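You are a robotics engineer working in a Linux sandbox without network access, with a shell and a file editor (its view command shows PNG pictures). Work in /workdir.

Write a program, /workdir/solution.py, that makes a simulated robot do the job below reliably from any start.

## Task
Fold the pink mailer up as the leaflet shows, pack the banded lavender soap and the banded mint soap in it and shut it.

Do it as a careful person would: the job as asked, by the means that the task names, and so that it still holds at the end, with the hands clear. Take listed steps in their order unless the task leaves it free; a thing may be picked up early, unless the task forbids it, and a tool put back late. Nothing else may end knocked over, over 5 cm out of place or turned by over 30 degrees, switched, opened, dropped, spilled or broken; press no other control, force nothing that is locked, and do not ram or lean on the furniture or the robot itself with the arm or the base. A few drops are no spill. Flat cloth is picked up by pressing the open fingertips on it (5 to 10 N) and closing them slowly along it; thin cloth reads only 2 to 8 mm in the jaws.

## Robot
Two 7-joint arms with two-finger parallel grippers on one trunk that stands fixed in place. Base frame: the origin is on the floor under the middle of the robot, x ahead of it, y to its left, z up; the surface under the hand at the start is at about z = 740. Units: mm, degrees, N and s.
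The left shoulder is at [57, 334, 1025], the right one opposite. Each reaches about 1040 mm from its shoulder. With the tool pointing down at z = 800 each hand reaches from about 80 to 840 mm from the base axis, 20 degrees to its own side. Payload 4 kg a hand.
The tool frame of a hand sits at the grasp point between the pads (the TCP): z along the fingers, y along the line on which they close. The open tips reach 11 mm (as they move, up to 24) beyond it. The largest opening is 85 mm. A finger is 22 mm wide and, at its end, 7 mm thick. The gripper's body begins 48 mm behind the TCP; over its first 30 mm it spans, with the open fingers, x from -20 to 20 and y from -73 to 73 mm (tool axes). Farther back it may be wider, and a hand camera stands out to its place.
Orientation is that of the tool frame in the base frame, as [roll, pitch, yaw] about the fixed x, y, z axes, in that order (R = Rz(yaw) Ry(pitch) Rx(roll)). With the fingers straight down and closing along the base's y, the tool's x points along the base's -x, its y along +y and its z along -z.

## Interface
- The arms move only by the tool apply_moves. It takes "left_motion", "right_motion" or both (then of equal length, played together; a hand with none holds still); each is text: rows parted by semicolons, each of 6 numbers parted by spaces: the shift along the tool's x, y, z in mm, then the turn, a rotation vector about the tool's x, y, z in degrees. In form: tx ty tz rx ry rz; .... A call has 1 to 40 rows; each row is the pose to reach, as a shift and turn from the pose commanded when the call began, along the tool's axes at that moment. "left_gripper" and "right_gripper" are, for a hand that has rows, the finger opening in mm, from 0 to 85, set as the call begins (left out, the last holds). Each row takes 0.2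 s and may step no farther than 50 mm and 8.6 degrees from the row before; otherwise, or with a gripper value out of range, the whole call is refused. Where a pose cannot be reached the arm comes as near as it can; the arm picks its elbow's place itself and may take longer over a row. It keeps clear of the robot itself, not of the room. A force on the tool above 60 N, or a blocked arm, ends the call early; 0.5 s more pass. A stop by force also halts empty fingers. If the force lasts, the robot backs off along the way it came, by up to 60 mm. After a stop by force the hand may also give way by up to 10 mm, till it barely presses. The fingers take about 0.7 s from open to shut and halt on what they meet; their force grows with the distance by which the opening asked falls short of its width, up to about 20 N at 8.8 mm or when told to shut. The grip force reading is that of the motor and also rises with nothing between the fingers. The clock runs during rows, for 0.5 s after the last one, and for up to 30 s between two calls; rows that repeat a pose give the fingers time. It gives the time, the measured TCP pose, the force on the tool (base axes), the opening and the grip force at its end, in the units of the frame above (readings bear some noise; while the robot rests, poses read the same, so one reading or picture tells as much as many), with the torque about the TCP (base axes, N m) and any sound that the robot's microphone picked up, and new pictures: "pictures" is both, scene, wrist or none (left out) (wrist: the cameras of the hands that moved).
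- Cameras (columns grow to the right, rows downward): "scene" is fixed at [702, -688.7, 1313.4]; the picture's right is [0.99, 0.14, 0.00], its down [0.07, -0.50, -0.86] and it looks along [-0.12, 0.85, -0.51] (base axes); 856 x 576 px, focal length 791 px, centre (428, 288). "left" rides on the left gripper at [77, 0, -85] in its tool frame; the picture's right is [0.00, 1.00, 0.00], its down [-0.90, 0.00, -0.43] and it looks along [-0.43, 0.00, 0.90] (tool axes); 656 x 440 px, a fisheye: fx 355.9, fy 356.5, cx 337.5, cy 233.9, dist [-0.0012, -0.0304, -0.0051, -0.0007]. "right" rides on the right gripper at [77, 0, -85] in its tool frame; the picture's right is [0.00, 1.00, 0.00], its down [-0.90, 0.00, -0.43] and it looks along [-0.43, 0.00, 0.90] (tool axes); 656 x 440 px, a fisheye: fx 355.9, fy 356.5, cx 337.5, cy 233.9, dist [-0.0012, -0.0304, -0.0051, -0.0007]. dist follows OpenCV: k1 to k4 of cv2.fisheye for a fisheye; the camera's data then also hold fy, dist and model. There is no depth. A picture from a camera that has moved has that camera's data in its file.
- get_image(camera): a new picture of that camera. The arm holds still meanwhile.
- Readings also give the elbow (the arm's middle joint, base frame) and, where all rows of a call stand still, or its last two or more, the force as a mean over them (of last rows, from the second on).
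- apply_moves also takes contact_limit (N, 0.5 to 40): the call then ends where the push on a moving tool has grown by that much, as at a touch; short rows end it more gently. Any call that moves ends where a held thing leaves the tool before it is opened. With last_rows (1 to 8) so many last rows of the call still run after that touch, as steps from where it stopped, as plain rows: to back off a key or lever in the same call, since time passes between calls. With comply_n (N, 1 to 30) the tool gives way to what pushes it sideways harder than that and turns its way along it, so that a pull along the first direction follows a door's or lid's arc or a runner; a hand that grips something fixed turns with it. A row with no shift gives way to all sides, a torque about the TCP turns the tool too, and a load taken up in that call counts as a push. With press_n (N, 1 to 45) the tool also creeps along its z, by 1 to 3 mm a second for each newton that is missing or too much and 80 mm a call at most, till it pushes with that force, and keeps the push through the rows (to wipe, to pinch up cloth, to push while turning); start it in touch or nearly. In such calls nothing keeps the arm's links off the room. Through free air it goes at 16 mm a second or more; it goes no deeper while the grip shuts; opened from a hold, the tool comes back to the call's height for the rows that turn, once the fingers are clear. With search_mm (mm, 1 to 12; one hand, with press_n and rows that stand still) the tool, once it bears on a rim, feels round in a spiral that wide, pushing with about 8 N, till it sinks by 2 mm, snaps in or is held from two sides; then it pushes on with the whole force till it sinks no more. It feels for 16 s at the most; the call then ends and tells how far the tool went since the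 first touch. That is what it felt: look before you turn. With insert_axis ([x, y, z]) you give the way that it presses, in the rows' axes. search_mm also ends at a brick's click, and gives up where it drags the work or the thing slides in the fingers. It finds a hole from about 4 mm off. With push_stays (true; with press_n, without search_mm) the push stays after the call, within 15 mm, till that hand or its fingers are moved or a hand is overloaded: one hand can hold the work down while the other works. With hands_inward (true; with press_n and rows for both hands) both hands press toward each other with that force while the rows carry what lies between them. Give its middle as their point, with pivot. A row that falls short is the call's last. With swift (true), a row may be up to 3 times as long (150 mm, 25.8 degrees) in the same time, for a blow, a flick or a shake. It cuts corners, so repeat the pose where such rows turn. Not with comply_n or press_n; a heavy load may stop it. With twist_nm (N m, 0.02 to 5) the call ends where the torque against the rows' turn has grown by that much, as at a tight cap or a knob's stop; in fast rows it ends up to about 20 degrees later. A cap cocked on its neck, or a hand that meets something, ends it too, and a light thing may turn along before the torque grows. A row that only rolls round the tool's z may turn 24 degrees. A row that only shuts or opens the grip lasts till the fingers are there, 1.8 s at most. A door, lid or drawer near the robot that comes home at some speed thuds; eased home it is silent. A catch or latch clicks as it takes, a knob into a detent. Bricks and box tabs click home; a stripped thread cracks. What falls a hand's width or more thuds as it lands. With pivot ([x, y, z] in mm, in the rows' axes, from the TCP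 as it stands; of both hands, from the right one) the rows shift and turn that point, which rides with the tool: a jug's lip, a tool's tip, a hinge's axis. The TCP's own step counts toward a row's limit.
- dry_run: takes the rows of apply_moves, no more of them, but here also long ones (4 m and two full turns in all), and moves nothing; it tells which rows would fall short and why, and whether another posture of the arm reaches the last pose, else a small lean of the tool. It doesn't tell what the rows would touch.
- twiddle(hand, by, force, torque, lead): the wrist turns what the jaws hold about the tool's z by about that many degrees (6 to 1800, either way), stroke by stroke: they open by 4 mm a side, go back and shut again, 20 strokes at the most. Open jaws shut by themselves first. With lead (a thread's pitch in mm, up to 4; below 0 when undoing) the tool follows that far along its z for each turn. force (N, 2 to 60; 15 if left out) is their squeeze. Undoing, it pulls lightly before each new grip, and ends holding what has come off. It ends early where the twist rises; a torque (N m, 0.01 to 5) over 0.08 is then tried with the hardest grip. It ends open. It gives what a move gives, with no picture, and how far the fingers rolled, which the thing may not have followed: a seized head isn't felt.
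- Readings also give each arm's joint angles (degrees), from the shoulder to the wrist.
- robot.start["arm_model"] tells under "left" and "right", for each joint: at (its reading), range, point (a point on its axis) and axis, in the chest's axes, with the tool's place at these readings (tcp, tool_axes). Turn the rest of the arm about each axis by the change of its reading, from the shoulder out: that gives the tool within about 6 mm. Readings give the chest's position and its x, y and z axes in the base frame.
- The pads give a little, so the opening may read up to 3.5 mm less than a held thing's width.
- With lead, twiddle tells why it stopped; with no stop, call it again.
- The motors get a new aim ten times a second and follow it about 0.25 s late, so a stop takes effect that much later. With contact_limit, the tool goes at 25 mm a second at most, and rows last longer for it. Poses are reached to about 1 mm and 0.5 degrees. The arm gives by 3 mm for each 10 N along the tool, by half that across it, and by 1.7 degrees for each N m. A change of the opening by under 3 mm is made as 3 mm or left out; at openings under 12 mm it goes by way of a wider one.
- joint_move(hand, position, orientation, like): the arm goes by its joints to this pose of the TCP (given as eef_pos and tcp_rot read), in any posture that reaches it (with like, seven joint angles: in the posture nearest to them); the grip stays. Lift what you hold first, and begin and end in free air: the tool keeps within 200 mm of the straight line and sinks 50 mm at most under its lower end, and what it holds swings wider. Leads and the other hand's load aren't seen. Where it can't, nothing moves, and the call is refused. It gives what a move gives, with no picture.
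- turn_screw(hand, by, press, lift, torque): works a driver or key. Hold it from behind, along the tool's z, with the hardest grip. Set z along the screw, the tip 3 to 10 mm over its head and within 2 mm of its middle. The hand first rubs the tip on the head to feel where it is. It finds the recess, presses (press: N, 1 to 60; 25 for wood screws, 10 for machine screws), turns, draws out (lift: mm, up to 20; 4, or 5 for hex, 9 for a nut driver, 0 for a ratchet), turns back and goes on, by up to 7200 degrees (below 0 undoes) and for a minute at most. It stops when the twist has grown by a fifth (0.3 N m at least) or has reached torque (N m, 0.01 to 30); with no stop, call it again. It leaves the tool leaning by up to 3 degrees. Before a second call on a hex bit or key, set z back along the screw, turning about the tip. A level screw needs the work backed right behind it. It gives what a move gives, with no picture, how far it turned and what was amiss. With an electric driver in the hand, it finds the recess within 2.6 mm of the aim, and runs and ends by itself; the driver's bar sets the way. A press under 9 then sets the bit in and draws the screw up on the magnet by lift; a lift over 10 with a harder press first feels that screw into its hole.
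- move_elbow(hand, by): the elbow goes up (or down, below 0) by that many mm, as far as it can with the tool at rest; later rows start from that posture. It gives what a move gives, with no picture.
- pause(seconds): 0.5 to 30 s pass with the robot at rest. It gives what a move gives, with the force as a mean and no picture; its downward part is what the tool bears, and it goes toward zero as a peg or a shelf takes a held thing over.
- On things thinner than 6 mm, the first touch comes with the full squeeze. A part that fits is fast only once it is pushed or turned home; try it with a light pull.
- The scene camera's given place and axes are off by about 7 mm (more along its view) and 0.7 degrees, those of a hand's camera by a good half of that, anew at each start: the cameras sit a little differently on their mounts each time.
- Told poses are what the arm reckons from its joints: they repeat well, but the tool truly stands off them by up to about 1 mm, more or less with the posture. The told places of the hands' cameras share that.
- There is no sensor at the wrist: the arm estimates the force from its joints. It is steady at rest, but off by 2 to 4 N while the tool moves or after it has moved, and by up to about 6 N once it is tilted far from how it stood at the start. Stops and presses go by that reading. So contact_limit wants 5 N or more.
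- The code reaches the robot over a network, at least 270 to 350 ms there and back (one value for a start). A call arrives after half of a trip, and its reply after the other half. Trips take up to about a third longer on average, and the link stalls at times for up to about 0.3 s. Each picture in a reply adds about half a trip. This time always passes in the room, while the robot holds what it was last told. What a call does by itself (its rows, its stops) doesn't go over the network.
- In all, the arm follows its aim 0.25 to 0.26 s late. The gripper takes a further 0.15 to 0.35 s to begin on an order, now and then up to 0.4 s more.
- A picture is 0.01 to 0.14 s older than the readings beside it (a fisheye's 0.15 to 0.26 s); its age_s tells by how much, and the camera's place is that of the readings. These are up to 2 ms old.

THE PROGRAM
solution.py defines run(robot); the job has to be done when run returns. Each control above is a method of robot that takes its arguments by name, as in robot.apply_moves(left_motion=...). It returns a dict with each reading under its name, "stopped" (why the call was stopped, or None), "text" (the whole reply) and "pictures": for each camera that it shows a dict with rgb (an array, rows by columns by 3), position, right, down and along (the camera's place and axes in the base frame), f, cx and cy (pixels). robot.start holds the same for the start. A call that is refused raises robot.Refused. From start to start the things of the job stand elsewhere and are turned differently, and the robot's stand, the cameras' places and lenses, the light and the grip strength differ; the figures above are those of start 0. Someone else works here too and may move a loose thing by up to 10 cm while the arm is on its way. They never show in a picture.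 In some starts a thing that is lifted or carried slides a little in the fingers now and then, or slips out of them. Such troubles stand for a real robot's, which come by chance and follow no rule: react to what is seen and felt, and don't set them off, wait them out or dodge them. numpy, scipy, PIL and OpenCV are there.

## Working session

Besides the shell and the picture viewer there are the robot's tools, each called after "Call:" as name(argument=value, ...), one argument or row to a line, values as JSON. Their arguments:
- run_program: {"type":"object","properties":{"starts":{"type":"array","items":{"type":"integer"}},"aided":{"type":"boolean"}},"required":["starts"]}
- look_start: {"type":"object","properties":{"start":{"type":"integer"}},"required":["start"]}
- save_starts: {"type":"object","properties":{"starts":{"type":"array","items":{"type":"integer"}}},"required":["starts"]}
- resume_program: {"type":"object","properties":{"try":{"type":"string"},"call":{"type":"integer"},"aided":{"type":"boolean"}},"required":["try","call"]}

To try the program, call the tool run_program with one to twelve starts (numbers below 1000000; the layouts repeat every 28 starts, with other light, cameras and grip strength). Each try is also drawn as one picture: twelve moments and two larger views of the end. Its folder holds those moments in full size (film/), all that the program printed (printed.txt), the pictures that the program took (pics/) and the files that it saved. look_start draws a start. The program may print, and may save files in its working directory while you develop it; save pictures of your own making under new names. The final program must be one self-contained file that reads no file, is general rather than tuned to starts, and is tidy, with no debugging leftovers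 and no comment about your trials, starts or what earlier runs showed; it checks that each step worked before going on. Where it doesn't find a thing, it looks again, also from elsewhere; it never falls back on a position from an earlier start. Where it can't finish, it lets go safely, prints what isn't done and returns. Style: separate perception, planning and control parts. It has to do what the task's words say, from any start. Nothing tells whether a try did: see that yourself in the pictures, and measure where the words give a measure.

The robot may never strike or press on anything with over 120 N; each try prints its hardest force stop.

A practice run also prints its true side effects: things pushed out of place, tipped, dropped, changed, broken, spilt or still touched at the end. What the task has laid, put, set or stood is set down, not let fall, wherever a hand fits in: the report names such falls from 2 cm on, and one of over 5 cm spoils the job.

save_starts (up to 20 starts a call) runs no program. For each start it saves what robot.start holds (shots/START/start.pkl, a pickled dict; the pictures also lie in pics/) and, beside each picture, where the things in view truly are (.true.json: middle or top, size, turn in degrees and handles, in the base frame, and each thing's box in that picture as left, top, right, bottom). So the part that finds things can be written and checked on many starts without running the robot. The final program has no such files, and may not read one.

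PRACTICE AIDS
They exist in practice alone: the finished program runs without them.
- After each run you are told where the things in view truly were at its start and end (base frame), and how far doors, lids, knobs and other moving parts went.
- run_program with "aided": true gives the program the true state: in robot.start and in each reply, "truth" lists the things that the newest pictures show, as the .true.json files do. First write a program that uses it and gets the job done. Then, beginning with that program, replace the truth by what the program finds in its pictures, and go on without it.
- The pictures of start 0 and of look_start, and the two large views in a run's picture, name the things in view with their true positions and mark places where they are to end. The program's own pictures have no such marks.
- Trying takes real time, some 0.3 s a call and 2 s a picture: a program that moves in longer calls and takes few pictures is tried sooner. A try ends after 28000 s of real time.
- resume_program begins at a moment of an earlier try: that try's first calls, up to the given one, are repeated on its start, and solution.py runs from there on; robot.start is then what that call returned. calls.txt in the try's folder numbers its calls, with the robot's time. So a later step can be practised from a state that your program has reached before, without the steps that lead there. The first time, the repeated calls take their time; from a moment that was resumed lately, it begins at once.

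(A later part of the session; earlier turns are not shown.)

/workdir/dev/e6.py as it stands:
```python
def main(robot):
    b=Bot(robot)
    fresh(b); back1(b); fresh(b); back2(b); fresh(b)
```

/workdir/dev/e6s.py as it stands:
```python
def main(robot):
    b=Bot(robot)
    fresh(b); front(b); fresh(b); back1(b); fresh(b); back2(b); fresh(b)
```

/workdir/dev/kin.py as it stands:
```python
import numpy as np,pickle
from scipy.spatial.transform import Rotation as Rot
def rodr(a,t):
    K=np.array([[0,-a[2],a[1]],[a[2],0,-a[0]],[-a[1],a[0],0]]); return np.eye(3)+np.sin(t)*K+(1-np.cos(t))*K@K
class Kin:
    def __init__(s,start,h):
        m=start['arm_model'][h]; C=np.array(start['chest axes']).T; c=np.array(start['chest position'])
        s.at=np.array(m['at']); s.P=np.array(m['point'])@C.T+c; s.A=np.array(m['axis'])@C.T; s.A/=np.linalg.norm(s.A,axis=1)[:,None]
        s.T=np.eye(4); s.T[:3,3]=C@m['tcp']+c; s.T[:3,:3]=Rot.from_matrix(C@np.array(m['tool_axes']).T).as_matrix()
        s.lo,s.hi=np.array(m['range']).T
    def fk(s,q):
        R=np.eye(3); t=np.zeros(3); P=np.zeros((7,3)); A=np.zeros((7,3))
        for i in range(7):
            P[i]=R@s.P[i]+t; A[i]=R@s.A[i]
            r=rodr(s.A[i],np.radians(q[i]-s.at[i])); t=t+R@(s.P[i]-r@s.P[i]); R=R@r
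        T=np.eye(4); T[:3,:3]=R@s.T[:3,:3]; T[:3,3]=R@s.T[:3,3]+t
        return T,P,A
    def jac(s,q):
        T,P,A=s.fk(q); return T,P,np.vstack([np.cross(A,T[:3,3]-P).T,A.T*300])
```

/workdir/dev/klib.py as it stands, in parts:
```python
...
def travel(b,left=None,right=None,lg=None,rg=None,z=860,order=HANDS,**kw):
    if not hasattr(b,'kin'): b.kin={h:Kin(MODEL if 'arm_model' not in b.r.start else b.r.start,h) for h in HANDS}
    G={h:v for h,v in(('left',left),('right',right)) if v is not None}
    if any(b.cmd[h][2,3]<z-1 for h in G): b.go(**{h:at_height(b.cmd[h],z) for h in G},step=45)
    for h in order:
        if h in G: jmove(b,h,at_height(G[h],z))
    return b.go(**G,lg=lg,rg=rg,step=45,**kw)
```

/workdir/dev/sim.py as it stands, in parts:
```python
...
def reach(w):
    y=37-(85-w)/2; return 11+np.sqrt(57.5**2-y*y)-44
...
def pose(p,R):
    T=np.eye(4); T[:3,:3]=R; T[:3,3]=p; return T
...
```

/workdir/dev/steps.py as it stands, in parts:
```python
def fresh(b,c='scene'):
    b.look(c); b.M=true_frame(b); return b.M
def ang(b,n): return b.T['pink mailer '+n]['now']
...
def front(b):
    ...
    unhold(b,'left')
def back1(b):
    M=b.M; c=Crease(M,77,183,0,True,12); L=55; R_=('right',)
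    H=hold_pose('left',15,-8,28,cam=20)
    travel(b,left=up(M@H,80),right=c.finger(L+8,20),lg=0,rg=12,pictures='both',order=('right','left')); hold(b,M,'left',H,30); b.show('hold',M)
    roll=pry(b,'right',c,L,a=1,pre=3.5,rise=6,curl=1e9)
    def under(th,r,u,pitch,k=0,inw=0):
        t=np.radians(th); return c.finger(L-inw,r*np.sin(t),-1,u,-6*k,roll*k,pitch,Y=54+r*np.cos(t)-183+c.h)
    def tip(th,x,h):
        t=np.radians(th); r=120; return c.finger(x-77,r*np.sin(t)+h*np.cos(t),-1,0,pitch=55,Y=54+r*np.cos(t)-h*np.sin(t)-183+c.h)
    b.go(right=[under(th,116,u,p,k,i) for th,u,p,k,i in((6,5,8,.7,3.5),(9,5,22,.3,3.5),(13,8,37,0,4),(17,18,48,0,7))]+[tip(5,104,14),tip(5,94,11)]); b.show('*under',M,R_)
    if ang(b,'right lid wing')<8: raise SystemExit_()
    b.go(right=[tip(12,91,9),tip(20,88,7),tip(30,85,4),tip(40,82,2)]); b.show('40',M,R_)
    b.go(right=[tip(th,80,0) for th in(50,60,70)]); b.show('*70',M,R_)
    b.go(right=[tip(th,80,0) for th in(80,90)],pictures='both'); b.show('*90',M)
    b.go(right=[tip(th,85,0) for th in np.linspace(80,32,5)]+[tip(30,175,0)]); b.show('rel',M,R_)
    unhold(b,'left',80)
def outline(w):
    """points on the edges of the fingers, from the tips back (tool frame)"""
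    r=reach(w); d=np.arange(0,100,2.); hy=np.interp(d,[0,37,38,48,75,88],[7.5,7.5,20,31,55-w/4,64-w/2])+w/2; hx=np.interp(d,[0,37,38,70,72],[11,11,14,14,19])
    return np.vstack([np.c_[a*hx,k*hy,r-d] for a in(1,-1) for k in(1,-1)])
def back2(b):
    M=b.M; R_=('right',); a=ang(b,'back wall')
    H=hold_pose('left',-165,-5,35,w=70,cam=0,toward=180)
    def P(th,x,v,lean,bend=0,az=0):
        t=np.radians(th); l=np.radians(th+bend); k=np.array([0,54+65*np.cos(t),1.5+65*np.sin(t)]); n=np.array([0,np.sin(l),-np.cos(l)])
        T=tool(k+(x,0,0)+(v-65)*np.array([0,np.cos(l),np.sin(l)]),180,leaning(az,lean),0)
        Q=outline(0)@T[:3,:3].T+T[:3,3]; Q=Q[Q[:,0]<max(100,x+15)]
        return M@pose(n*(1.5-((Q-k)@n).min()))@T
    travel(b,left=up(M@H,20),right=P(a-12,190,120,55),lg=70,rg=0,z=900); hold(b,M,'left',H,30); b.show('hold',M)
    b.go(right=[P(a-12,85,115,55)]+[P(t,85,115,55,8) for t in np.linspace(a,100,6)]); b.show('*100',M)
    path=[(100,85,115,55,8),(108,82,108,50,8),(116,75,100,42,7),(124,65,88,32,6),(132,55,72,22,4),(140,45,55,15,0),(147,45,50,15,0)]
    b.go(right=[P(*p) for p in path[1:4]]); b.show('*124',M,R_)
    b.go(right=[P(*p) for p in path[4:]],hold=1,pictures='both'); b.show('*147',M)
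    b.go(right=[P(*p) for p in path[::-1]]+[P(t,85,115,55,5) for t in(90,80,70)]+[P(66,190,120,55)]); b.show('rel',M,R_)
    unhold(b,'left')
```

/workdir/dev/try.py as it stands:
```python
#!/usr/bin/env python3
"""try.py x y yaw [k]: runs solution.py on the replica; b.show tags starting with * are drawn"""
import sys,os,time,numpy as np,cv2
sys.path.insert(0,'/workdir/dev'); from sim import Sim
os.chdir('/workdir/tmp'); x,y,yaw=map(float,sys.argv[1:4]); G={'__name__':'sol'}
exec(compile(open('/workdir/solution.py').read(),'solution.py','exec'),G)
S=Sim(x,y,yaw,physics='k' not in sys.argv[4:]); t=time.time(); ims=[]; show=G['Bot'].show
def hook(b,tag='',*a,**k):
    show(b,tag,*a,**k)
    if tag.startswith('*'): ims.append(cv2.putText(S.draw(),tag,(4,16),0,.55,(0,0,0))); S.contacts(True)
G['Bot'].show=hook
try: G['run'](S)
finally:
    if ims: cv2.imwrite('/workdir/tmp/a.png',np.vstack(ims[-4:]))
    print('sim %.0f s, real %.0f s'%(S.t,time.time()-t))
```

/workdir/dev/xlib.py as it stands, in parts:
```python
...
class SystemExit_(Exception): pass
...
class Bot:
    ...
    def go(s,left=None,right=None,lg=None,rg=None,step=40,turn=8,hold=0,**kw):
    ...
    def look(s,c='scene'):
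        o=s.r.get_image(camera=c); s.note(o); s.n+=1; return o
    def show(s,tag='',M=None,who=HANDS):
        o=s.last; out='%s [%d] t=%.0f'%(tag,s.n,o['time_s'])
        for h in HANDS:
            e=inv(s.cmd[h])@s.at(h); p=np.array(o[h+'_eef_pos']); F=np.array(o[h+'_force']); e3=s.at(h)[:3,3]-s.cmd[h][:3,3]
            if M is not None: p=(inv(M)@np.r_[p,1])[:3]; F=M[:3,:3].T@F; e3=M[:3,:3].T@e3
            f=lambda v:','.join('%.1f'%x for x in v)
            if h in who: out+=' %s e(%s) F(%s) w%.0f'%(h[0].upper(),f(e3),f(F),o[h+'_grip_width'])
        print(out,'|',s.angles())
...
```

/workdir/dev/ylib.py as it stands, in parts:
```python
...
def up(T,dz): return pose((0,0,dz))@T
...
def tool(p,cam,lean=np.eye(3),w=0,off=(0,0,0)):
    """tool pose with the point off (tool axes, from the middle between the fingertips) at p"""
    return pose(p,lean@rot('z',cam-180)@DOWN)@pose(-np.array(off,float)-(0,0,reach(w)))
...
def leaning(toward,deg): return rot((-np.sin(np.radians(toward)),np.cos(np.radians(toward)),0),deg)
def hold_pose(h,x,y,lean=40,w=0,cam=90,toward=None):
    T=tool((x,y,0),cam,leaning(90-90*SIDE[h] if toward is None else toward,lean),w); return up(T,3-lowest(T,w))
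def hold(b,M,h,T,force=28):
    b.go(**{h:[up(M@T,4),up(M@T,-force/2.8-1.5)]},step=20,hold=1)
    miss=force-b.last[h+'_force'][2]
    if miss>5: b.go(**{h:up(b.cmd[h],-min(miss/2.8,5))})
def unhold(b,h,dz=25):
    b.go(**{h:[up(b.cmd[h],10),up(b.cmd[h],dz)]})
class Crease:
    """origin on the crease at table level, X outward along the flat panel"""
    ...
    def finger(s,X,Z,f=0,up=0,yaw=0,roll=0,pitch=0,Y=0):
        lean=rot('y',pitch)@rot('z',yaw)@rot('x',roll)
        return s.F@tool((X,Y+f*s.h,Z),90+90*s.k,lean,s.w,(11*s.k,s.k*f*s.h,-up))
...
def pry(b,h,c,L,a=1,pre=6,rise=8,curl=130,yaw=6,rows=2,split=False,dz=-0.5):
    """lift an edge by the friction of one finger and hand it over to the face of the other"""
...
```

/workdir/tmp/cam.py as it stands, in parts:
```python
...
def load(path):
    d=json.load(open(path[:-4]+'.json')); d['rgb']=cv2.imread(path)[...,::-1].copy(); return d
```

```bash
cd /workdir && cat dev/sim.py; cat dev/mont.py
```

```text
"""My own rough replica of card, hands and arm kinematics, with the robot's interface."""
import numpy as np, mujoco, pickle, cv2, sys
from scipy.spatial.transform import Rotation as Rot
sys.path.insert(0,'/workdir/dev')
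from kin import Kin
def reach(w):
    y=37-(85-w)/2; return 11+np.sqrt(57.5**2-y*y)-44
def rect(x0,x1,y0,y1): return [(x0,y0),(x1,y0),(x1,y1),(x0,y1)]
def panels():
    P=[('',None,None,None,rect(-88,88,-54,54),0),('front wall','',(0,-54),(-1,0),rect(-85,85,-118.5,-54),220),('back wall','',(0,54),(1,0),rect(-85,85,54,119),220),
       ('lid','back wall',(0,119),(1,0),rect(-77,77,119,223.5),200),
       ('tuck flap','lid',(0,223.5),(1,0),[(-71.5,223.5),(71.5,223.5),(71.5,262),(66,276),(51.5,282),(-51.5,282),(-66,276),(-71.5,262)],143)]
    for s,n in((1,'right '),(-1,'left ')):
        m=lambda L,t=1:[(s*x,t*y) for x,y in L]
        ear=[(85,57.8),(131,57.8),(135,60),(135,100),(110,114.5),(85,117)]
        P+=[(n+'outer wall','',(88*s,0),(0,-s),m(rect(88,153.2,-54.5,54.5)),108),(n+'wall top',n+'outer wall',(153.2*s,0),(0,-s),m(rect(153.2,160.1,-53,53)),104),
            (n+'inner wall',n+'wall top',(160.1*s,0),(0,-s),m([(160.1,-51),(222,-48.5),(222,48.5),(160.1,51)]),102),
            (n+'front ear','front wall',(85*s,-86.8),(0,-s),m(ear,-1),60),(n+'back ear','back wall',(85*s,86.8),(0,-s),m(ear),60),
            (n+'lid wing','lid',(77*s,170),(0,-s),m([(77,121),(97,127),(114,137),(126,151),(132,167),(132,198),(77,217.5)]),80)]
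    return P
def f3(v,k=1e-3): return ' '.join('%.6f'%(x*k) for x in v)
def build(M,soaps):
    P=panels(); asset=''
    def body(name,org):
        nonlocal asset
        n,par,piv,ax,poly,L=next(p for p in P if p[0]==name); o=np.array(piv or (0,0),float); q=np.array(poly,float)-o
        asset+='<mesh name="m%s" vertex="%s"/>'%(n,' '.join(f3((x,y,z)) for x,y in q for z in(-1.5,1.5)))
        g='<geom name="c:%s" type="mesh" mesh="m%s" density="170" class="card"/>'%(n,n)
        if len(poly)==4 and poly[0][1]==poly[1][1]: g='<geom name="c:%s" type="box" pos="%s" size="%s" density="170" class="card"/>'%(n,f3([*q.mean(0),0]),f3([*np.ptp(q,axis=0)/2,1.5]))
        kids=''.join(body(p[0],o) for p in P if p[1]==name)
        if par is None: return '<body name="b" pos="%s" quat="%s"><freejoint/>%s%s</body>'%(f3(M[:3,3]+(0,0,1.5)),f3(Rot.from_matrix(M[:3,:3]).as_quat(scalar_first=True),1),g,kids)
        return '<body name="b%s" pos="%s"><joint name="%s" axis="%s" range="-40 143" armature="2e-5" damping="%g" solreflimit="0.004 1"/>%s%s</body>'%(n,f3([*(o-org),0]),n,f3([*ax,0],1),2e-5*L,g,kids)
    card=body('',None); hands=''
    for h in('left','right'):
        def box(n,x0,x1,y0,y1,z0,z1): return '<geom name="%s:%s" type="box" pos="%s" size="%s" class="hand"/>'%(h,n,f3(((x0+x1)/2,(y0+y1)/2,(z0+z1)/2)),f3((abs(x1-x0)/2,abs(y1-y0)/2,abs(z1-z0)/2)))
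        def cyl(n,r,z0,z1): return '<geom name="%s:%s" type="cylinder" pos="%s" size="%s" class="hand"/>'%(h,n,f3((0,0,(z0+z1)/2)),f3((r,abs(z1-z0)/2)))
        fing=''
        for s in(1,-1):
            asset+='<mesh name="l%s%d" vertex="%s"/>'%(h,s,' '.join(f3((x,s*y,z)) for x in(-14,14) for y,z in((4,-38),(20,-38),(31,-48),(31,-58),(4,-50))))
            fing+='<body name="%s%d"><joint name="%s%d" type="slide" axis="0 %d 0" range="0 0.045" solreflimit="0.004 1" damping="60" armature="0.3"/><inertial pos="0 0 0" mass="0.05" diaginertia="1e-5 1e-5 1e-5"/>%s<geom name="%s:link%d" type="mesh" mesh="l%s%d" class="hand"/></body>'%(h,s,h,s,s,box('pad%d'%s,-11,11,0,s*7.5,-38,0),h,s,h,s)
        asset+='<mesh name="k%s" vertex="%s"/>'%(h,' '.join(f3((x,s*y,z)) for x in(-19,19) for s in(1,-1) for y,z in((45,-48),(64,-60),(64,-78),(40,-90))))
        hands+='<body name="%s" gravcomp="1"><freejoint name="%s"/><inertial pos="0 0 0" mass="2" diaginertia="0.02 0.02 0.02"/>%s<geom name="%s:knuckles" type="mesh" mesh="k%s" class="hand"/>%s</body>'%(h,h,fing,h,h,
            cyl('base',38,-90,-165)+cyl('wrist',44,-165,-330)+box('camera',66,99,-14,14,-84,-118)+box('stalk',30,70,-6,6,-105,-130)+box('module',30,82,-46,46,-140,-168)+box('plug',-53,-35,-18,18,-85,-128))
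    sp=''.join('<body name="s%s" pos="%s" euler="0 0 %f"><freejoint/><geom name="s:%s" type="box" size="0.039 0.025 0.0095" mass="0.07" class="card"/></body>'%(n,f3(c),y,n) for n,c,y in soaps)
    return '''<mujoco><option timestep="0.001" integrator="implicitfast" cone="elliptic" impratio="5" noslip_iterations="4"><flag multiccd="enable"/></option>
<default><geom solref="0.003 1" solimp="0.98 0.999 0.0005"/><default class="card"><geom friction="0.4"/></default><default class="hand"><geom friction="0.55" mass="0"/></default></default>
<asset>%s</asset><worldbody><geom name="table" type="plane" pos="0 0 0.74" size="3 3 1" friction="0.4"/>%s%s%s</worldbody>
<contact><exclude body1="left1" body2="left-1"/><exclude body1="right1" body2="right-1"/></contact></mujoco>'''%(asset,card,hands,sp)
def pose(p,R):
    T=np.eye(4); T[:3,:3]=R; T[:3,3]=p; return T
def segdist(a,b,c,d):
    t=np.linspace(0,1,12)[:,None]; return np.linalg.norm((a+(b-a)*t)[:,None]-(c+(d-c)*t)[None],axis=2).min()
class Refused(Exception): pass
class Sim:
    Refused=Refused
    def __init__(s,x,y,yaw,start=22,soaps=(),physics=True,stiff=1.0,bias=None):
        S=pickle.load(open('/workdir/shots/%d/start.pkl'%start,'rb')); s.physics=physics; s.stiff=stiff
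        s.m=m=mujoco.MjModel.from_xml_string(build(pose((x,y,740),Rot.from_euler('z',yaw,degrees=True).as_matrix()),soaps)); s.d=mujoco.MjData(m)
        s.P=[p for p in panels() if p[1] is not None]; s.qa=np.array([m.joint(p[0]).qposadr[0] for p in s.P]); s.da=np.array([m.joint(p[0]).dofadr[0] for p in s.P]); s.len=np.array([p[5] for p in s.P]); s.top=np.zeros(len(s.P))
        s.H=('left','right'); s.K={h:Kin(S,h) for h in s.H}; s.q={h:np.array(S[h+'_joint angles']) for h in s.H}; s.cmd={h:s.K[h].fk(s.q[h])[0] for h in s.H}
        s.w={h:85. for h in s.H}; s.aim=dict(s.w); s.F={h:np.zeros(3) for h in s.H}; s.soaps=soaps; s.seen={}; s.worst={}; s.calls=0; s.t=0; s.latched=set(); s.bias=bias or {h:np.zeros(3) for h in s.H}
        for h in s.H:
            s.put(h)
            for k in(1,-1): s.d.joint(h+str(k)).qpos=0.0425
        s.run(s.cmd,0.1); s.start=s.reply(); s.start.update({k:S[k] for k in('arm_model','chest axes','chest position')})
    def put(s,h):
        j=s.d.joint(h); j.qpos[:3]=(s.cmd[h][:3,3]+s.bias[h])/1000; j.qpos[3:]=Rot.from_matrix(s.cmd[h][:3,:3]).as_quat(scalar_first=True); j.qvel[:]=0
    def warn(s,key,val,txt):
        if key not in s.seen or val>s.seen[key][0]: s.seen[key]=(val,txt)
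    def arms(s,G):
        pts={}
        for h in s.H:
            K=s.K[h]; q=s.q[h]
            for i in range(6):
                T,P,J=K.jac(q); e=np.r_[G[h][:3,3]-T[:3,3],Rot.from_matrix(G[h][:3,:3]@T[:3,:3].T).as_rotvec()*300]
                if np.linalg.norm(e)<0.1: break
                q=q+np.degrees(J.T@np.linalg.solve(J@J.T+25*np.eye(6),e))
            s.q[h]=q; pts[h]=P; mg=np.minimum(q-K.lo,K.hi-q); j=mg.argmin()
            if mg[j]<8: s.warn((h,'lim',j),-mg[j],'%s j%d=%.0f'%(h,j+1,q[j]))
            if np.linalg.norm(e)>1: s.warn((h,'reach'),np.linalg.norm(e),'%s short %.0f'%(h,np.linalg.norm(e)))
            dp=min(segdist(P[a],P[b],np.array([0,0,700.]),np.array([0,0,1900.])) for a,b in((1,3),(3,5),(5,6)))
            if dp<115: s.warn((h,'pole'),-dp,'%s pole %.0f'%(h,dp))
        for h in s.H: pts[h]=np.vstack([pts[h],G[h][:3,3]-150*G[h][:3,2]])
        L=((1,3),(3,5),(5,7)); da=min(segdist(pts['left'][a],pts['left'][b],pts['right'][c],pts['right'][d]) for a,b in L for c,d in L)
        if da<105: s.warn('arms',-da,'arms %.0f'%da)
    def run(s,G,dur):
        m,d=s.m,s.d; n=int(dur/0.004) ; A=dict(s.cmd); s.t+=dur
        for t in(.5,1): s.arms({h:pose(A[h][:3,3]*(1-t)+G[h][:3,3]*t,A[h][:3,:3]@Rot.from_rotvec(Rot.from_matrix(A[h][:3,:3].T@G[h][:3,:3]).as_rotvec()*t).as_matrix()) for h in s.H})
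        s.cmd=dict(G)
        if not s.physics:
            for h in s.H: s.put(h); s.w[h]=s.aim[h]
            mujoco.mj_forward(m,d); return
        Q={h:Rot.from_matrix(A[h][:3,:3])*Rot.from_rotvec(Rot.from_matrix(A[h][:3,:3].T@G[h][:3,:3]).as_rotvec()*np.arange(1,n+1)[:,None]/n) for h in s.H}; Q={h:Q[h].as_quat(scalar_first=True) for h in s.H}
        J={h:m.joint(h) for h in s.H}; e=np.zeros(3)
        for h in s.H:
            a=J[h].dofadr[0]; m.dof_damping[a:a+3]=90; m.dof_damping[a+3:a+6]=1.2
        for i in range(n):
            t=(i+1)/n
            for h in s.H:
                qa,a=J[h].qposadr[0],J[h].dofadr[0]; R=d.xmat[J[h].bodyid[0]].reshape(3,3)
                dp=(A[h][:3,3]*(1-t)+G[h][:3,3]*t+s.bias[h])/1000-d.qpos[qa:qa+3]; F=1600*dp+1200*R[:,2]*(R[:,2]@dp)
                mujoco.mju_subQuat(e,Q[h][i],d.qpos[qa+3:qa+7]); d.qfrc_applied[a:a+3]=F+(0,0,0.98); d.qfrc_applied[a+3:a+6]=34*e; s.F[h]=-F
                s.w[h]+=np.clip(s.aim[h]-(8.8 if s.aim[h]==0 else 0)-s.w[h],-.5,.5); f1,f2=d.joint(h+'1'),d.joint(h+'-1'); w=(f1.qpos[0]+f2.qpos[0])*1000
                g=np.clip((max(s.w[h],-8.8)-w)*2.3,-20,20); c=(f2.qpos[0]-f1.qpos[0])*8000
                f1.qfrc_applied[0]=g+c; f2.qfrc_applied[0]=g-c
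                for k in('1','-1'): m.body(h+k).pos[2]=reach(np.clip(w,0,85))/1000
            th=np.degrees(d.qpos[s.qa]); s.top=np.maximum(s.top,th); rest=np.maximum(0,.53*s.top-7+.0006*s.top**2); top=np.maximum(s.top,13)
            k=s.stiff*s.len*1e-3*np.minimum(top/15,1)*(1+top/500)/(top-rest)
            m.jnt_stiffness[m.dof_jntid[s.da]]=np.degrees(k); m.qpos_spring[s.qa]=np.radians(rest)
            s.latch(th)
            mujoco.mj_step(m,d,4)
            if i%12==0: s.contacts()
    def latch(s,th):
        a={p[0]:t for p,t in zip(s.P,th)}
        for n in('left ','right '):
            if n not in s.latched and a[n+'outer wall']>80 and a[n+'wall top']+a[n+'inner wall']>174: s.latched.add(n)
            if n in s.latched:
                for i,p in enumerate(s.P):
                    if p[0] in(n+'outer wall',n+'wall top',n+'inner wall'): s.m.qpos_spring[s.qa[i]]=np.pi/2; s.m.jnt_stiffness[s.m.dof_jntid[s.da[i]]]=8
    def contacts(s,show=False):
        m,d=s.m,s.d; f=np.zeros(6); tot={}
        for i in range(d.ncon):
            c=d.contact[i]; a,b=sorted((m.geom(c.geom1).name,m.geom(c.geom2).name)); mujoco.mj_contactForce(m,d,i,f); tot[a,b]=tot.get((a,b),0)+f[0]
        for (a,b),v in tot.items():
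            hand=[x for x in(a,b) if x.startswith(s.H)]
            if show and v>0.2 and not(b=='table' and not hand): print('      %s | %s %.1f'%(a,b,v))
            if v>0.2 and hand and(len(hand)==2 or 'pad' not in hand[0]): s.warn((a,b),v,'%s|%s %.1fN'%(a,b,v))
    def gaps(s):
        m,d=s.m,s.d
        G={h:[g for g in range(m.ngeom) if m.geom(g).name.startswith(h)] for h in s.H}
        v,a,b=min((mujoco.mj_geomDistance(m,d,a,b,0.03,None),a,b) for a in G['left'] for b in G['right'])
        if v<0.01: s.warn('gap',-v,'gap %s|%s %.0f'%(m.geom(a).name,m.geom(b).name,v*1000))
    def reply(s):
        d=s.d; o={'time_s':s.t,'stopped':None,'text':'time_s','pictures':{}}; mujoco.mj_forward(s.m,d)
        for h in s.H:
            b=d.body(h); o.update({h+'_eef_pos':b.xpos*1000-s.bias[h],h+'_tcp_rot':Rot.from_matrix(b.xmat.reshape(3,3)).as_euler('xyz',degrees=True),h+'_force':s.F[h],h+'_joint angles':s.q[h].copy(),
                h+'_grip_width':(d.joint(h+'1').qpos[0]+d.joint(h+'-1').qpos[0])*1000})
        def thing(n,b):
            R=b.xmat.reshape(3,3); return {'name':n,'centre':b.xpos*1000,'yaw':np.degrees(np.arctan2(R[1,0],R[0,0])),'tilt':np.degrees(np.arccos(min(1,R[2,2])))}
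        o['truth']=[thing('pink mailer',d.body('b'))]+[{'name':'pink mailer '+p[0],'now':np.degrees(d.qpos[a]),'pivot':d.body('b'+p[0]).xpos*1000} for p,a in zip(s.P,s.qa)]+[thing(n,d.body('s'+n)) for n,_,_ in s.soaps]
        if s.seen: print('    ! [%d]'%s.calls,'; '.join(t for v,t in s.seen.values())); s.seen={}
        return o
    def apply_moves(s,**kw):
        s.calls+=1; rows={}
        for h in s.H:
            if kw.get(h+'_motion'):
                v=np.array([r.split() for r in kw[h+'_motion'].split(';')],float); rows[h]=[s.cmd[h]@pose(r[:3],Rot.from_rotvec(r[3:],degrees=True).as_matrix()) for r in v]
            if kw.get(h+'_gripper') is not None: s.aim[h]=kw[h+'_gripper']
        for i in range(len(next(iter(rows.values())))): s.run({h:rows[h][i] if h in rows else s.cmd[h] for h in s.H},0.2); s.gaps()
        s.run(s.cmd,0.5 if s.aim==s.w else 0.8); return s.reply()
    def joint_move(s,hand,position,orientation,like):
        s.calls+=1; s.cmd[hand]=pose(position,Rot.from_euler('xyz',orientation,degrees=True).as_matrix()); s.q[hand]=np.array(like); s.put(hand); s.run(s.cmd,0.1); s.gaps(); return s.reply()
    def get_image(s,camera): s.calls+=1; return s.reply()
    def draw(s,views=((200,30),(-90,0),(180,0),(-90,90)),k=1.25,size=(380,330),c=None):
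        """orthographic views (azimuth of the viewer and elevation, mailer frame)"""
        m,d=s.m,s.d; b=d.body('b'); yaw=np.arctan2(b.xmat[3],b.xmat[0]); out=[]
        from scipy.spatial import ConvexHull
        for az,el in views:
            a,e=np.radians(az)+yaw,np.radians(el); v=np.array([np.cos(a)*np.cos(e),np.sin(a)*np.cos(e),np.sin(e)]); r=np.array([-np.sin(a),np.cos(a),0]); u=np.cross(v,r)
            im=np.full((size[1],size[0],3),235,np.uint8); zb=np.full(im.shape[:2],-1e9); o=b.xpos*1000+b.xmat.reshape(3,3)@np.array(c or(0,0,70))
            for g in range(1,m.ngeom):
                z=m.geom_size[g]; t=m.geom_type[g]; n=m.geom(g).name
                if t==7: i=m.geom_dataid[g]; V=m.mesh_vert[m.mesh_vertadr[i]:][:m.mesh_vertnum[i]]
                elif t==6: V=np.array([(x,y,w) for x in(-1,1) for y in(-1,1) for w in(-1,1)])*z
                else: V=np.array([(z[0]*np.cos(p),z[0]*np.sin(p),w*z[1]) for p in np.arange(12)*np.pi/6 for w in(-1,1)])
                V=((V@d.geom_xmat[g].reshape(3,3).T+d.geom_xpos[g])*1000-o)@np.array([r,-u,v]).T*k+(size[0]/2,size[1]/2,0)
                col=np.array((170,150,245) if n[0]=='c' else (90,200,90) if n[0]=='s' else (200,130,80) if n[0]=='l' else (120,120,120))*(1.0 if 'ear' not in n and 'wing' not in n and 'pad' not in n else .75)
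                H=ConvexHull(V,qhull_options='QJ')
                for tri,eq in zip(H.simplices,H.equations):
                    if eq[2]<0.02: continue
                    mk=np.zeros(im.shape[:2],np.uint8); cv2.fillConvexPoly(mk,np.round(V[tri,:2]*16).astype(np.int32),1,8,4); yy,xx=np.nonzero(mk)
                    zz=np.minimum(-(eq[0]*xx+eq[1]*yy+eq[3])/eq[2],V[tri,2].max()); ok=zz>zb[yy,xx]; zb[yy[ok],xx[ok]]=zz[ok]; im[yy[ok],xx[ok]]=col*(0.62+0.38*(eq[:3]@(0.4,-0.5,0.77)))
            out.append(im)
        return np.hstack(out)
#!/usr/bin/env python3
"""mont.py run cols scale glob...  -> tmp/a.png"""
import sys,glob,cv2,numpy as np,os
run=sys.argv[1]; cols=int(sys.argv[2]); W=int(sys.argv[3])
d=sorted(glob.glob('/workdir/runs/%s*'%run))[-1] if run!='last' else max(glob.glob('/workdir/runs/*'),key=os.path.getmtime)
fs=[]
for g in sys.argv[4:]:
    if ':' in g:
        g,a,b=g.split(':'); fs+=sorted(glob.glob(d+'/'+g))[int(a) if a else None:int(b) if b else None]
    else: fs+=sorted(glob.glob(d+'/'+g))
H=int(W*0.672); ims=[]
for f in fs:
    im=cv2.imread(f); h,w=im.shape[:2]; k=min(W/w,H/h); im=cv2.resize(im,(int(w*k),int(h*k)),interpolation=cv2.INTER_AREA if k<1 else cv2.INTER_CUBIC)
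    im=cv2.copyMakeBorder(im,0,H-im.shape[0],0,W-im.shape[1],0)
    ims.append(cv2.putText(im,os.path.basename(f)[:-4],(4,16),0,0.55,(0,255,255),1))
ims+=[0*ims[0]]*(-len(ims)%cols)
cv2.imwrite('/workdir/tmp/a.png',np.vstack([np.hstack(ims[i:i+cols]) for i in range(0,len(ims),cols)]))
print(d,len(fs))
```

View /workdir/start0/pics/000_scene.png

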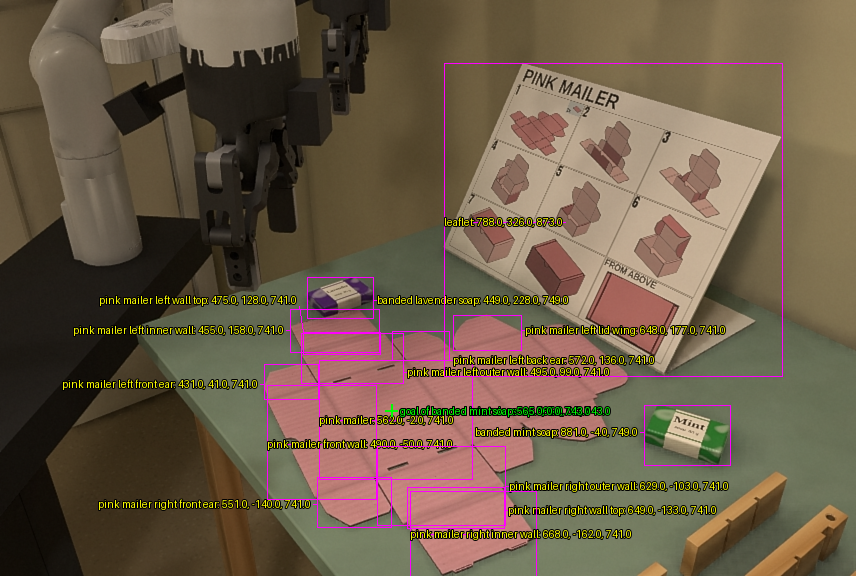

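```bash
cd /workdir && ls runs && ls runs/021_start22 runs/021_start22/pics && cat runs/021_start22/printed.txt | cut -c1-250 && python3 dev/mont.py 021 3 520 'film/*:-6:' && cat shots/22/*/000_scene.true.json 2>/dev/null | head -c 100; ls shots/22 shots/22/pics
```

```text
003_start2
004_start2
005_start2
006_start2
007_start2
008_start2
009_start10
010_start10
011_start10
012_start10
013_start10
014_start22
015_start22
016_start22
017_start22
018_start22
019_start22
020_start22
021_start22
runs/021_start22:
calls.txt
film
film.png
log.pkl
pics
printed.txt
solution.py

runs/021_start22/pics:
035_scene.json
035_scene.png
036_scene.json
036_scene.png
041_left.json
041_left.png
041_right.json
041_right.png
041_scene.json
041_scene.png
hold [6] t=82 L e(-0.0,-0.4,10.2) F(-3.1,-2.4,28.6) w0 R e(0.1,-0.4,0.4) F(-0.3,1.9,0.7) w13 | 394,84,741 y-85 t0 FW=85 LFE=-6 RFE=-6
pre [7] t=84 R e(3.7,-0.2,0.6) F(4.5,0.8,3.9) w12 | 394,84,741 y-85 t0 FW=85 LFE=-6 RFE=-6
B [8] t=86 R e(3.9,0.3,-0.6) F(4.0,3.9,1.2) w12 | 394,84,741 y-85 t0 FW=85 LFE=-6 RFE=-6 RLW=3
*under [9] t=89 R e(-0.1,-0.4,0.6) F(2.5,0.6,0.7) w13 | 394,84,741 y-84 t0 BW=5 FW=85 LFE=-6 L=2 RFE=-6 RLW=35
ABORT
/workdir/runs/021_start22 6
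{"time_s": 0.0, "things": [{"name": "pink mailer", "centre": [391.0, 85.0, 741.0], "size": [176.0, 1shots/22:
pics
start.pkl

shots/22/pics:
000_left.json
000_left.png
000_left.true.json
000_right.json
000_right.png
000_right.true.json
000_scene.json
000_scene.png
000_scene.true.json
```

```bash
cd /workdir && python3 - <<'E'
s=open('dev/steps.py').read()
i=s.index('def back1(b):')
s=s[:i]+'''def outline(w):
    """points on the edges of the fingers, from the tips back (tool frame)"""
    r=reach(w); d=np.arange(0,100,1.); hy=np.interp(d,[0,37,38,48,75,88],[7.5,7.5,20,31,55-w/4,64-w/2])+w/2; hx=np.interp(d,[0,37,38,70,72],[11,11,14,14,19])
    return np.vstack([np.c_[a*hx,k*hy,r-d] for a in(1,-1) for k in(1,-1)])
def behind(M,th,v,x,lean,az=0,bend=0,w=0,cam=180,pre=0):
    t=np.radians(th); l=np.radians(th+bend); k=np.array([0,54+65*np.cos(t),1.5+65*np.sin(t)]); n=np.array([0,np.sin(l),-np.cos(l)]); a=np.array([0,np.cos(l),np.sin(l)])
    T=tool(k+(x,0,0)+(v-65)*a,cam,leaning(az,lean),w)
    Q=outline(w)@T[:3,:3].T+T[:3,3]; V=(Q-k)@a+65; Q=Q[Q[:,0]<max(x+5,0)+np.where(V>165,71.5-min(x+5,71.5),max(0,135-x))]
    return M@pose(n*(1.5-((Q-k)@n).min()))@T
def back(b):
    M=b.M; c=Crease(M,0,243,0,True,12); L=71.5; R_=('right',)
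    H=hold_pose('left',-10,-8,35,cam=45)
    travel(b,left=up(M@H,80),right=c.finger(L+8,20),lg=0,rg=12,order=('right','left')); hold(b,M,'left',H,30); b.show('hold',M)
    roll=pry(b,'right',c,L,a=1,pre=4,rise=7,curl=1e9)
    def under(th,u,pitch,k=0,inw=0):
        t=np.radians(th); r=176; return c.finger(L-inw,r*np.sin(t),-1,u,-6*k,roll*k,pitch,Y=54+r*np.cos(t)-243+c.h)
    b.go(right=[under(th,u,p,k,i) for th,u,p,k,i in((3.5,5,8,.7,4),(5,5,22,.3,3.5),(7,8,37,0,2.5),(10,16,48,0,0))]); b.show('*under',M,R_)
    if ang(b,'back wall')<3: raise SystemExit_()
    P=lambda th,v=186,x=60,lean=50,az=0,bend=6:behind(M,th,v,x,lean,az,bend)
    b.go(right=[P(t) for t in(12,20,30,40)],rg=0); b.look(); b.show('40',M,R_)
    b.go(right=[P(t) for t in(50,60,70)]); b.look(); b.show('*70',M,R_)
    b.go(right=[P(t) for t in(80,90)]); b.look(); b.show('*90',M)
    b.go(right=[P(t) for t in np.linspace(80,30,6)]); b.look(); b.show('rel',M,R_)
    unhold(b,'left',80)
    H=hold_pose('left',-165,0,30,w=70,cam=90)
    b.go(left=[up(M@H,80),up(M@H,20)],lg=70); hold(b,M,'left',H,30); b.show('hold',M)
    b.go(right=[P(t) for t in np.linspace(40,90,6)]+[P(100,183,58,48,15),P(110,175,55,45,28)]); b.look(); b.show('*110',M)
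    path=[(110,175,55,45,28,6),(115,140,50,42,32,6),(120,105,45,36,35,4),(126,75,40,28,35,2),(134,55,30,20,30,0),(141,50,20,12,0,0),(148,48,20,10,0,0)]
    b.go(right=[P(*p) for p in path[1:4]]); b.look(); b.show('126',M,R_)
    b.go(right=[P(*p) for p in path[4:]],hold=1); b.look(); b.show('*147',M)
    b.go(right=[P(*p) for p in path[::-1]]+[P(100,183,58,48,15)]+[P(t) for t in(90,80,70)]+[P(66,186,120)]); b.look(); b.show('rel',M,R_)
    unhold(b,'left')
'''
open('dev/steps.py','w').write(s)
open('dev/e6.py','w').write('''def main(robot):
    b=Bot(robot)
    fresh(b); back(b); fresh(b)
''')
open('dev/e6s.py','w').write('''def main(robot):
    b=Bot(robot)
    fresh(b); front(b); fresh(b); back(b); fresh(b)
''')
E
./mk dev/steps.py dev/e6s.py && python3 dev/try.py 391 85 -85.5
```

```text
pre [6] t=5 R e(0.0,-7.1,0.6) F(0.1,-11.3,1.6) w20 | 391,84,741 y-85 t0 
B [7] t=7 R e(0.2,-6.9,0.5) F(0.5,-11.0,1.3) w20 | 392,83,741 y-85 t0 FW=7
rel [8] t=11 R e(-0.0,0.0,-0.0) F(-0.0,-0.0,-0.0) w20 | 391,83,741 y-85 t0 FW=42
push [12] t=18 R e(0.4,-4.1,5.6) F(0.6,-6.6,15.7) w20 | 391,83,741 y-85 t0 FW=141 LFE=-3 RFE=-3
rel [13] t=20 R e(-0.0,0.0,-0.0) F(0.0,-0.0,-0.0) w20 | 392,82,741 y-85 t0 FW=80
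hold [20] t=26 L e(1.5,0.1,12.0) F(-3.8,0.2,28.1) w-0 R e(0.0,0.0,-0.0) F(0.0,0.0,-0.0) w12 | 392,82,741 y-85 t0 FW=80
pre [21] t=28 R e(3.1,0.4,0.5) F(5.0,0.6,1.5) w12 | 392,82,741 y-84 t0 FW=80
B [22] t=30 R e(2.9,0.4,0.5) F(4.7,0.6,1.1) w12 | 392,81,741 y-84 t0 BW=1 FW=80 L=1
*under [23] t=32 R e(0.9,0.2,-0.6) F(1.8,0.3,-0.6) w12 | 392,81,741 y-84 t0 BW=6 FW=80 L=5
      c: | left:pad-1 27.4
      c:tuck flap | right:pad-1 1.7
40 [25] t=35 R e(0.9,0.6,-0.7) F(1.8,1.0,-0.8) w-0 | 392,81,741 y-84 t0 BW=34 FW=80 L=12 TF=4
*70 [27] t=36 R e(0.4,0.8,-0.2) F(0.8,1.3,-0.1) w-0 | 392,81,741 y-84 t0 BW=63 FW=80 L=13 TF=5
      c: | left:pad-1 27.2
      c:tuck flap | right:pad-1 1.3
    ! [28] c:left lid wing|left:module 9.9N; c:lid|left:module 3.8N; c:lid|left:camera 16.4N
*90 [29] t=37 L e(3.9,-6.1,12.1) F(0.8,-10.0,27.3) w-0 R e(2.0,6.8,-0.3) F(4.3,10.9,0.5) w-0 | 385,79,741 y-89 t0 BW=69 FW=80 L=26 TF=21
      c: | left:pad-1 31.9
      c:lid | left:camera 12.7
      c:tuck flap | right:pad-1 10.3
    ! [30] c:lid|left:camera 12.7N; c:tuck flap|right:link-1 8.8N
rel [31] t=40 R e(1.6,3.7,0.9) F(4.3,6.0,2.9) w-0 | 388,80,741 y-88 t0 BW=14 FW=80 L=5 TF=16
    ! [32] c:tuck flap|right:link-1 6.8N
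    ! [34] c:tuck flap|right:link-1 1.0N
hold [34] t=45 L e(1.2,-0.3,11.1) F(-3.4,-0.4,27.4) w68 R e(0.3,0.2,0.2) F(0.8,0.4,0.6) w-0 | 388,82,741 y-87 t0 BW=19 FW=80 L=2 TF=7
    ! [35] c:tuck flap|right:link-1 0.9N
*110 [36] t=48 L e(2.1,-0.0,11.1) F(-1.7,-0.1,27.0) w68 R e(-0.5,0.5,0.9) F(-0.5,1.0,1.8) w-0 | 387,81,741 y-87 t0 BW=94 FW=80 L=25 TF=10
      c:tuck flap | right:pad-1 1.8
      c:left inner wall | left:pad-1 27.0
    ! [37] c:left lid wing|left:link1 1.7N
126 [38] t=50 R e(-0.5,1.0,1.5) F(-0.1,2.1,3.9) w-0 | 387,80,741 y-87 t0 BW=117 FW=80 LLW=-1 L=11 TF=9
    ! [39] c:left lid wing|left:link1 2.6N
*147 [40] t=52 L e(2.3,-0.1,11.1) F(-1.2,-0.1,26.9) w67 R e(0.7,1.7,2.2) F(1.6,2.7,6.3) w-0 | 386,80,741 y-87 t0 BW=138 FW=80 L=9 TF=9
      c: | c:right back ear 3.2
      c: | c:left back ear 3.2
      c:back wall | right:pad-1 6.5
      c:right back ear | c:right outer wall 1.3
      c:left back ear | c:left outer wall 1.3
      c:left inner wall | left:pad-1 26.9
    ! [41] c:left lid wing|left:link1 3.7N
rel [42] t=56 R e(-0.0,-0.0,0.0) F(-0.0,0.0,-0.0) w-0 | 373,78,741 y-91 t0 BW=77 FW=80 L=8 TF=9
sim 57 s, real 16 s
```

```bash
cd /workdir && python3 - <<'E'
s=open('dev/steps.py').read()
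s=s.replace("H=hold_pose('left',-10,-8,35,cam=45)","H=hold_pose('left',-10,-15,35,cam=90)")
s=s.replace("""    b.go(right=[P(t) for t in(50,60,70)]); b.look(); b.show('*70',M,R_)
    b.go(right=[P(t) for t in(80,90)]); b.look(); b.show('*90',M)
    b.go(right=[P(t) for t in np.linspace(80,30,6)]); b.look(); b.show('rel',M,R_)
""","""    b.go(right=[P(t) for t in(50,60,70)]); b.look(); b.show('*70',M,R_)
    b.go(right=[P(t) for t in np.linspace(60,25,4)]); b.look(); b.show('rel',M,R_)
""")
s=s.replace("H=hold_pose('left',-10,-15,35,cam=90)","H=hold_pose('left',-10,-15,22,cam=180)")
s=s.replace("H=hold_pose('left',-165,0,30,w=70,cam=90)","H=hold_pose('left',-168,0,20,w=70,cam=180)")
s=s.replace("(141,50,20,12,0,0),(148,48,20,10,0,0)]","(141,50,10,12,0,0),(150,48,5,10,0,0)]")
open('dev/steps.py','w').write(s)
E
./mk dev/steps.py dev/e6s.py && python3 dev/try.py 391 85 -85.5 | tail -n +6 | cut -c1-170; ./mk dev/steps.py dev/e6.py
```

```text
hold [20] t=26 L e(1.0,-0.0,12.2) F(-3.3,-0.0,31.6) w-0 R e(0.0,0.0,-0.0) F(0.0,0.0,-0.0) w12 | 392,83,741 y-85 t0 FW=80
pre [21] t=28 R e(3.2,0.3,0.5) F(5.2,0.5,1.5) w12 | 392,82,741 y-85 t0 FW=80
B [22] t=30 R e(3.0,0.3,0.5) F(4.9,0.5,1.1) w12 | 392,82,741 y-84 t0 BW=1 FW=80 L=1
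*under [23] t=32 R e(0.9,0.2,-0.5) F(1.8,0.3,-0.6) w12 | 392,82,741 y-84 t0 BW=6 FW=80 L=5
      c: | left:pad1 15.8
      c: | left:pad-1 15.6
      c:tuck flap | right:pad-1 1.7
40 [25] t=35 R e(0.9,0.6,-0.7) F(1.8,1.0,-0.8) w-0 | 392,82,741 y-84 t0 BW=34 FW=80 L=12 TF=4
*70 [27] t=36 R e(0.4,0.8,-0.2) F(0.8,1.3,-0.1) w-0 | 392,82,741 y-84 t0 BW=63 FW=80 L=13 TF=5
      c: | left:pad1 15.8
      c: | left:pad-1 15.5
      c:tuck flap | right:pad-1 1.3
rel [29] t=39 R e(0.0,0.0,-0.0) F(0.0,0.0,-0.0) w-0 | 392,82,741 y-84 t0 BW=26 FW=80
hold [32] t=44 L e(1.2,-0.0,12.0) F(-2.5,-0.0,31.5) w70 R e(0.0,0.0,-0.0) F(0.0,0.0,-0.0) w-0 | 392,81,741 y-84 t0 BW=26 FW=80
*110 [34] t=47 L e(2.0,-0.1,12.0) F(-1.0,-0.2,31.1) w70 R e(0.2,0.8,0.1) F(0.6,1.4,0.5) w-0 | 391,80,741 y-84 t0 BW=105 FW=80 L=12
      c:tuck flap | right:pad-1 1.5
      c:left inner wall | left:pad1 16.0
      c:left inner wall | left:pad-1 15.3
126 [36] t=48 R e(-0.5,1.1,1.2) F(-0.3,2.1,3.0) w-0 | 391,80,741 y-85 t0 BW=122 FW=80 L=3
*147 [38] t=50 L e(1.9,-0.1,12.0) F(-1.3,-0.1,31.2) w70 R e(3.1,3.9,4.1) F(5.8,6.2,11.9) w-0 | 391,80,741 y-85 t0 BW=141 FW=80 LBE=-3 RBE=-3
      c: | c:right back ear 37.3
      c: | c:left back ear 37.3
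      c:back wall | right:pad-1 13.1
      c:right back ear | c:right outer wall 10.6
      c:left back ear | c:left outer wall 10.8
      c:left inner wall | left:pad1 16.3
      c:left inner wall | left:pad-1 15.4
rel [40] t=54 R e(-0.0,0.0,0.0) F(-0.0,0.0,-0.0) w-0 | 389,79,741 y-85 t0 BW=78 FW=80
sim 56 s, real 15 s
```

Call:
resume_program(
  try="020_start22",
  call=25,
  aided=true,
)

```text
start 22: the program ran to its end; ended at 96 s after 10 calls; force stops 1, the hardest at 60 N; side effects: mailer is still touched; picture: runs/022_start22/film.png
truly, at the start (base frame, mm): pink mailer middle [391.0, 85.0, 741.0], turned -86.0 degrees; banded lavender soap middle [627.0, 276.0, 749.0], turned -74.0 degrees; pink mailer inside top [395.0, 85.0, 743.0], turned -86.0 degrees; banded mint soap middle [683.0, -276.0, 749.0], turned 19.0 degrees; clamp bar middle [357.0, -620.0, 747.0], turned -89.0 degrees; clamp bar middle [292.0, -620.0, 747.0], turned -91.0 degrees; pink mailer left back ear middle [468.0, 200.0, 741.0], turned to 0.0 degrees (shut 90.0, open 0.0); pink mailer left inner wall middle [376.0, 276.0, 741.0], turned to 0.0 degrees (shut 90.0, open 0.0); pink mailer left wall top middle [379.0, 241.0, 741.0], turned to 0.0 degrees (shut 90.0, open 0.0); pink mailer left outer wall middle [382.0, 205.0, 741.0], turned to -0.0 degrees (shut 90.0, open 0.0); pink mailer left lid wing middle [554.0, 199.0, 741.0], turned to 0.0 degrees (shut 90.0, open 0.0); long mould wall middle [485.0, -445.0, 761.0], turned 180.0 degrees; mould base middle [500.0, -620.0, 783.0], turned -90.0 degrees; short mould wall middle [365.0, -337.0, 761.0], turned 180.0 degrees; pink mailer back wall middle [478.0, 92.0, 741.0], turned to -0.0 degrees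 (shut 90.0, open 0.0); long mould wall middle [485.0, -393.0, 761.0], turned 180.0 degrees
truly, at the end (base frame, mm): pink mailer middle [395.0, 85.0, 741.0], turned -84.0 degrees; banded lavender soap middle [627.0, 276.0, 749.0], turned -74.0 degrees; pink mailer inside top [399.0, 86.0, 743.0], turned -84.0 degrees; banded mint soap middle [683.0, -276.0, 749.0], turned 19.0 degrees; pink mailer front wall middle [337.0, 79.0, 773.0], turned to 83.1 degrees (shut 90.0, open 0.0); pink mailer right lid wing middle [576.0, 3.0, 742.0], turned to 0.0 degrees (shut 90.0, open 0.0); pink mailer tuck flap middle [646.0, 113.0, 742.0], turned to 0.0 degrees (shut 90.0, open 0.0); pink mailer back wall middle [481.0, 95.0, 741.0], turned to 0.0 degrees (shut 90.0, open 0.0); pink mailer left front ear middle [323.0, 187.0, 772.0], turned to -6.5 degrees (shut 90.0, open 0.0); pink mailer left outer wall middle [382.0, 206.0, 742.0], turned to 0.4 degrees (shut 90.0, open 0.0); pink mailer lid middle [565.0, 104.0, 742.0], turned to -0.0 degrees (shut 90.0, open 0.0); pink mailer left back ear middle [468.0, 203.0, 742.0], turned to 0.0 degrees (shut 90.0, open 0.0); pink mailer right front ear middle [346.0, -29.0, 772.0], turned to -6.5 degrees (shut 90.0, open 0.0); pink mailer left wall top middle [378.0, 241.0, 742.0], turned to -0.0 degrees (shut 90.0, open 0.0); pink mailer right outer wall middle [408.0, -35.0, 742.0], turned to 0.0 degrees (shut 90.0, open 0.0); pink mailer right back ear middle [491.0, -14.0, 742.0], turned to 0.1 degrees (shut 90.0, open 0.0)
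truly, parts that move: pink mailer left back ear turns from 90 (shut) to 0 (open) degrees: 0 at the start, 0 to 0 on the way, 0 at the end; pink mailer left inner wall turns from 90 (shut) to 0 (open) degrees: 0 at the start, 0 to 0 on the way, -0 at the end; pink mailer left wall top turns from 90 (shut) to 0 (open) degrees: 0 at the start, 0 to 0 on the way, -0 at the end; pink mailer left outer wall turns from 90 (shut) to 0 (open) degrees: -0 at the start, -0 to 0.5 on the way, 0.4 at the end; pink mailer left lid wing turns from 90 (shut) to 0 (open) degrees: 0 at the start, 0 to 0 on the way, 0 at the end; pink mailer back wall turns from 90 (shut) to 0 (open) degrees: -0 at the start, -0 to -0 on the way, 0 at the end; pink mailer front wall turns from 90 (shut) to 0 (open) degrees: 84.9 at the start, 83.1 to 84.9 on the way, 83.1 at the end; pink mailer right front ear turns from 90 (shut) to 0 (open) degrees: -6.5 at the start, -6.5 to -6.5 on the way, -6.5 at the end
  STOP stopped in row 6 (left hand): the force on the tool passed its limit at 60 N (the readings are from after the stop); the commanded pose is now the measured one
  TEXT ['stops so far: 1, the hardest at 60 N', 'stopped in row 6 (left hand): the force on the tool passed its limit at 60 N (the readings are from after the stop); the commanded pose is now the measured one']
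  TEXT ['stops so far: 1, the hardest at 60 N']
hold [7] t=89 L e(0.0,0.0,4.0) F(-0.1,-0.7,14.4) w2 R e(-0.3,-0.2,0.1) F(0.1,0.8,0.4) w12 | 394,85,741 y-85 t0 FW=83 LFE=-6 RFE=-6
  TEXT ['stops so far: 1, the hardest at 60 N']
pre [8] t=91 R e(1.3,0.9,0.7) F(2.4,0.9,1.7) w13 | 394,85,741 y-84 t0 FW=83 LFE=-6 RFE=-6
  TEXT ['stops so far: 1, the hardest at 60 N']
B [9] t=93 R e(-0.2,-0.1,0.6) F(0.4,2.4,0.3) w13 | 395,85,741 y-84 t0 FW=83 LFE=-6 RFE=-6
  TEXT ['stops so far: 1, the hardest at 60 N']
*under [10] t=95 R e(-0.6,-0.3,0.3) F(1.0,1.2,1.1) w12 | 395,85,741 y-84 t0 FW=83 LFE=-6 RFE=-6
ABORT
```

```bash
cd /workdir && cat runs/022_start22/calls.txt | tail -12 | cut -c1-220; python3 dev/mont.py 022 3 520 'film/*:-3:'; python3 - <<'E'
import pickle,numpy as np
np.set_printoptions(precision=1,suppress=True)
L=pickle.load(open('/workdir/runs/022_start22/log.pkl','rb'))
for c,r,o in L[:4]:
    print({h:[T[:3,3] for T in r[h]][::2] for h in r}); print(o['left_eef_pos'],o['left_force'],o['left_joint angles'],o['left_grip_width'],o['right_eef_pos'],o['right_force'])
E
```

```text
24 69.0 s apply_moves
25 69.4 s get_image
26 69.9 s get_image
27 71.3 s apply_moves
28 76.1 s joint_move
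29 83.9 s joint_move
30 85.3 s apply_moves
31 87.3 s apply_moves
32 88.8 s apply_moves
33 91.0 s apply_moves
34 92.8 s apply_moves
35 95.4 s apply_moves
/workdir/runs/022_start22 3
{'left': [array([412.2, 137.7, 819.2])], 'right': [array([295.7,  42.6, 834.4])]}
[412.9, 137.7, 861.2] [1.3, -0.2, 0.9] [2.6, 30.4, 5.1, 126.6, -69.0, 46.3, 57.2] 0.0 [295.7, 42.1, 860.7] [1.5, 1.2, 1.0]
{'left': [array([381.9, 102.2, 854.8])], 'right': [array([649.3,  18.2, 822.2])]}
[382.2, 102.4, 849.6] [-1.3, -0.5, -1.0] [19.2, 24.2, -0.6, 125.7, -45.8, 27.8, -74.8] 0.0 [649.4, 18.6, 784.9] [0.6, 0.8, 1.0]
{'left': [array([381.9, 102.2, 830.6]), array([381.9, 102.2, 792.6]), array([381.9, 102.2, 757.4])]}
[381.9, 102.6, 769.8] [0.0, -1.0, 3.3] [6.8, 38.7, -17.5, 128.4, -62.7, 10.0, -53.8] 9.6 [649.2, 18.3, 784.6] [0.7, 0.1, 0.7]
{'left': [array([381.9, 102.6, 764.8])]}
[381.9, 102.6, 768.8] [-0.7, 0.0, 14.4] [5.9, 39.0, -18.6, 128.5, -63.2, 9.1, -53.0] 2.2 [649.1, 18.4, 784.6] [0.8, 0.0, 0.4]
```

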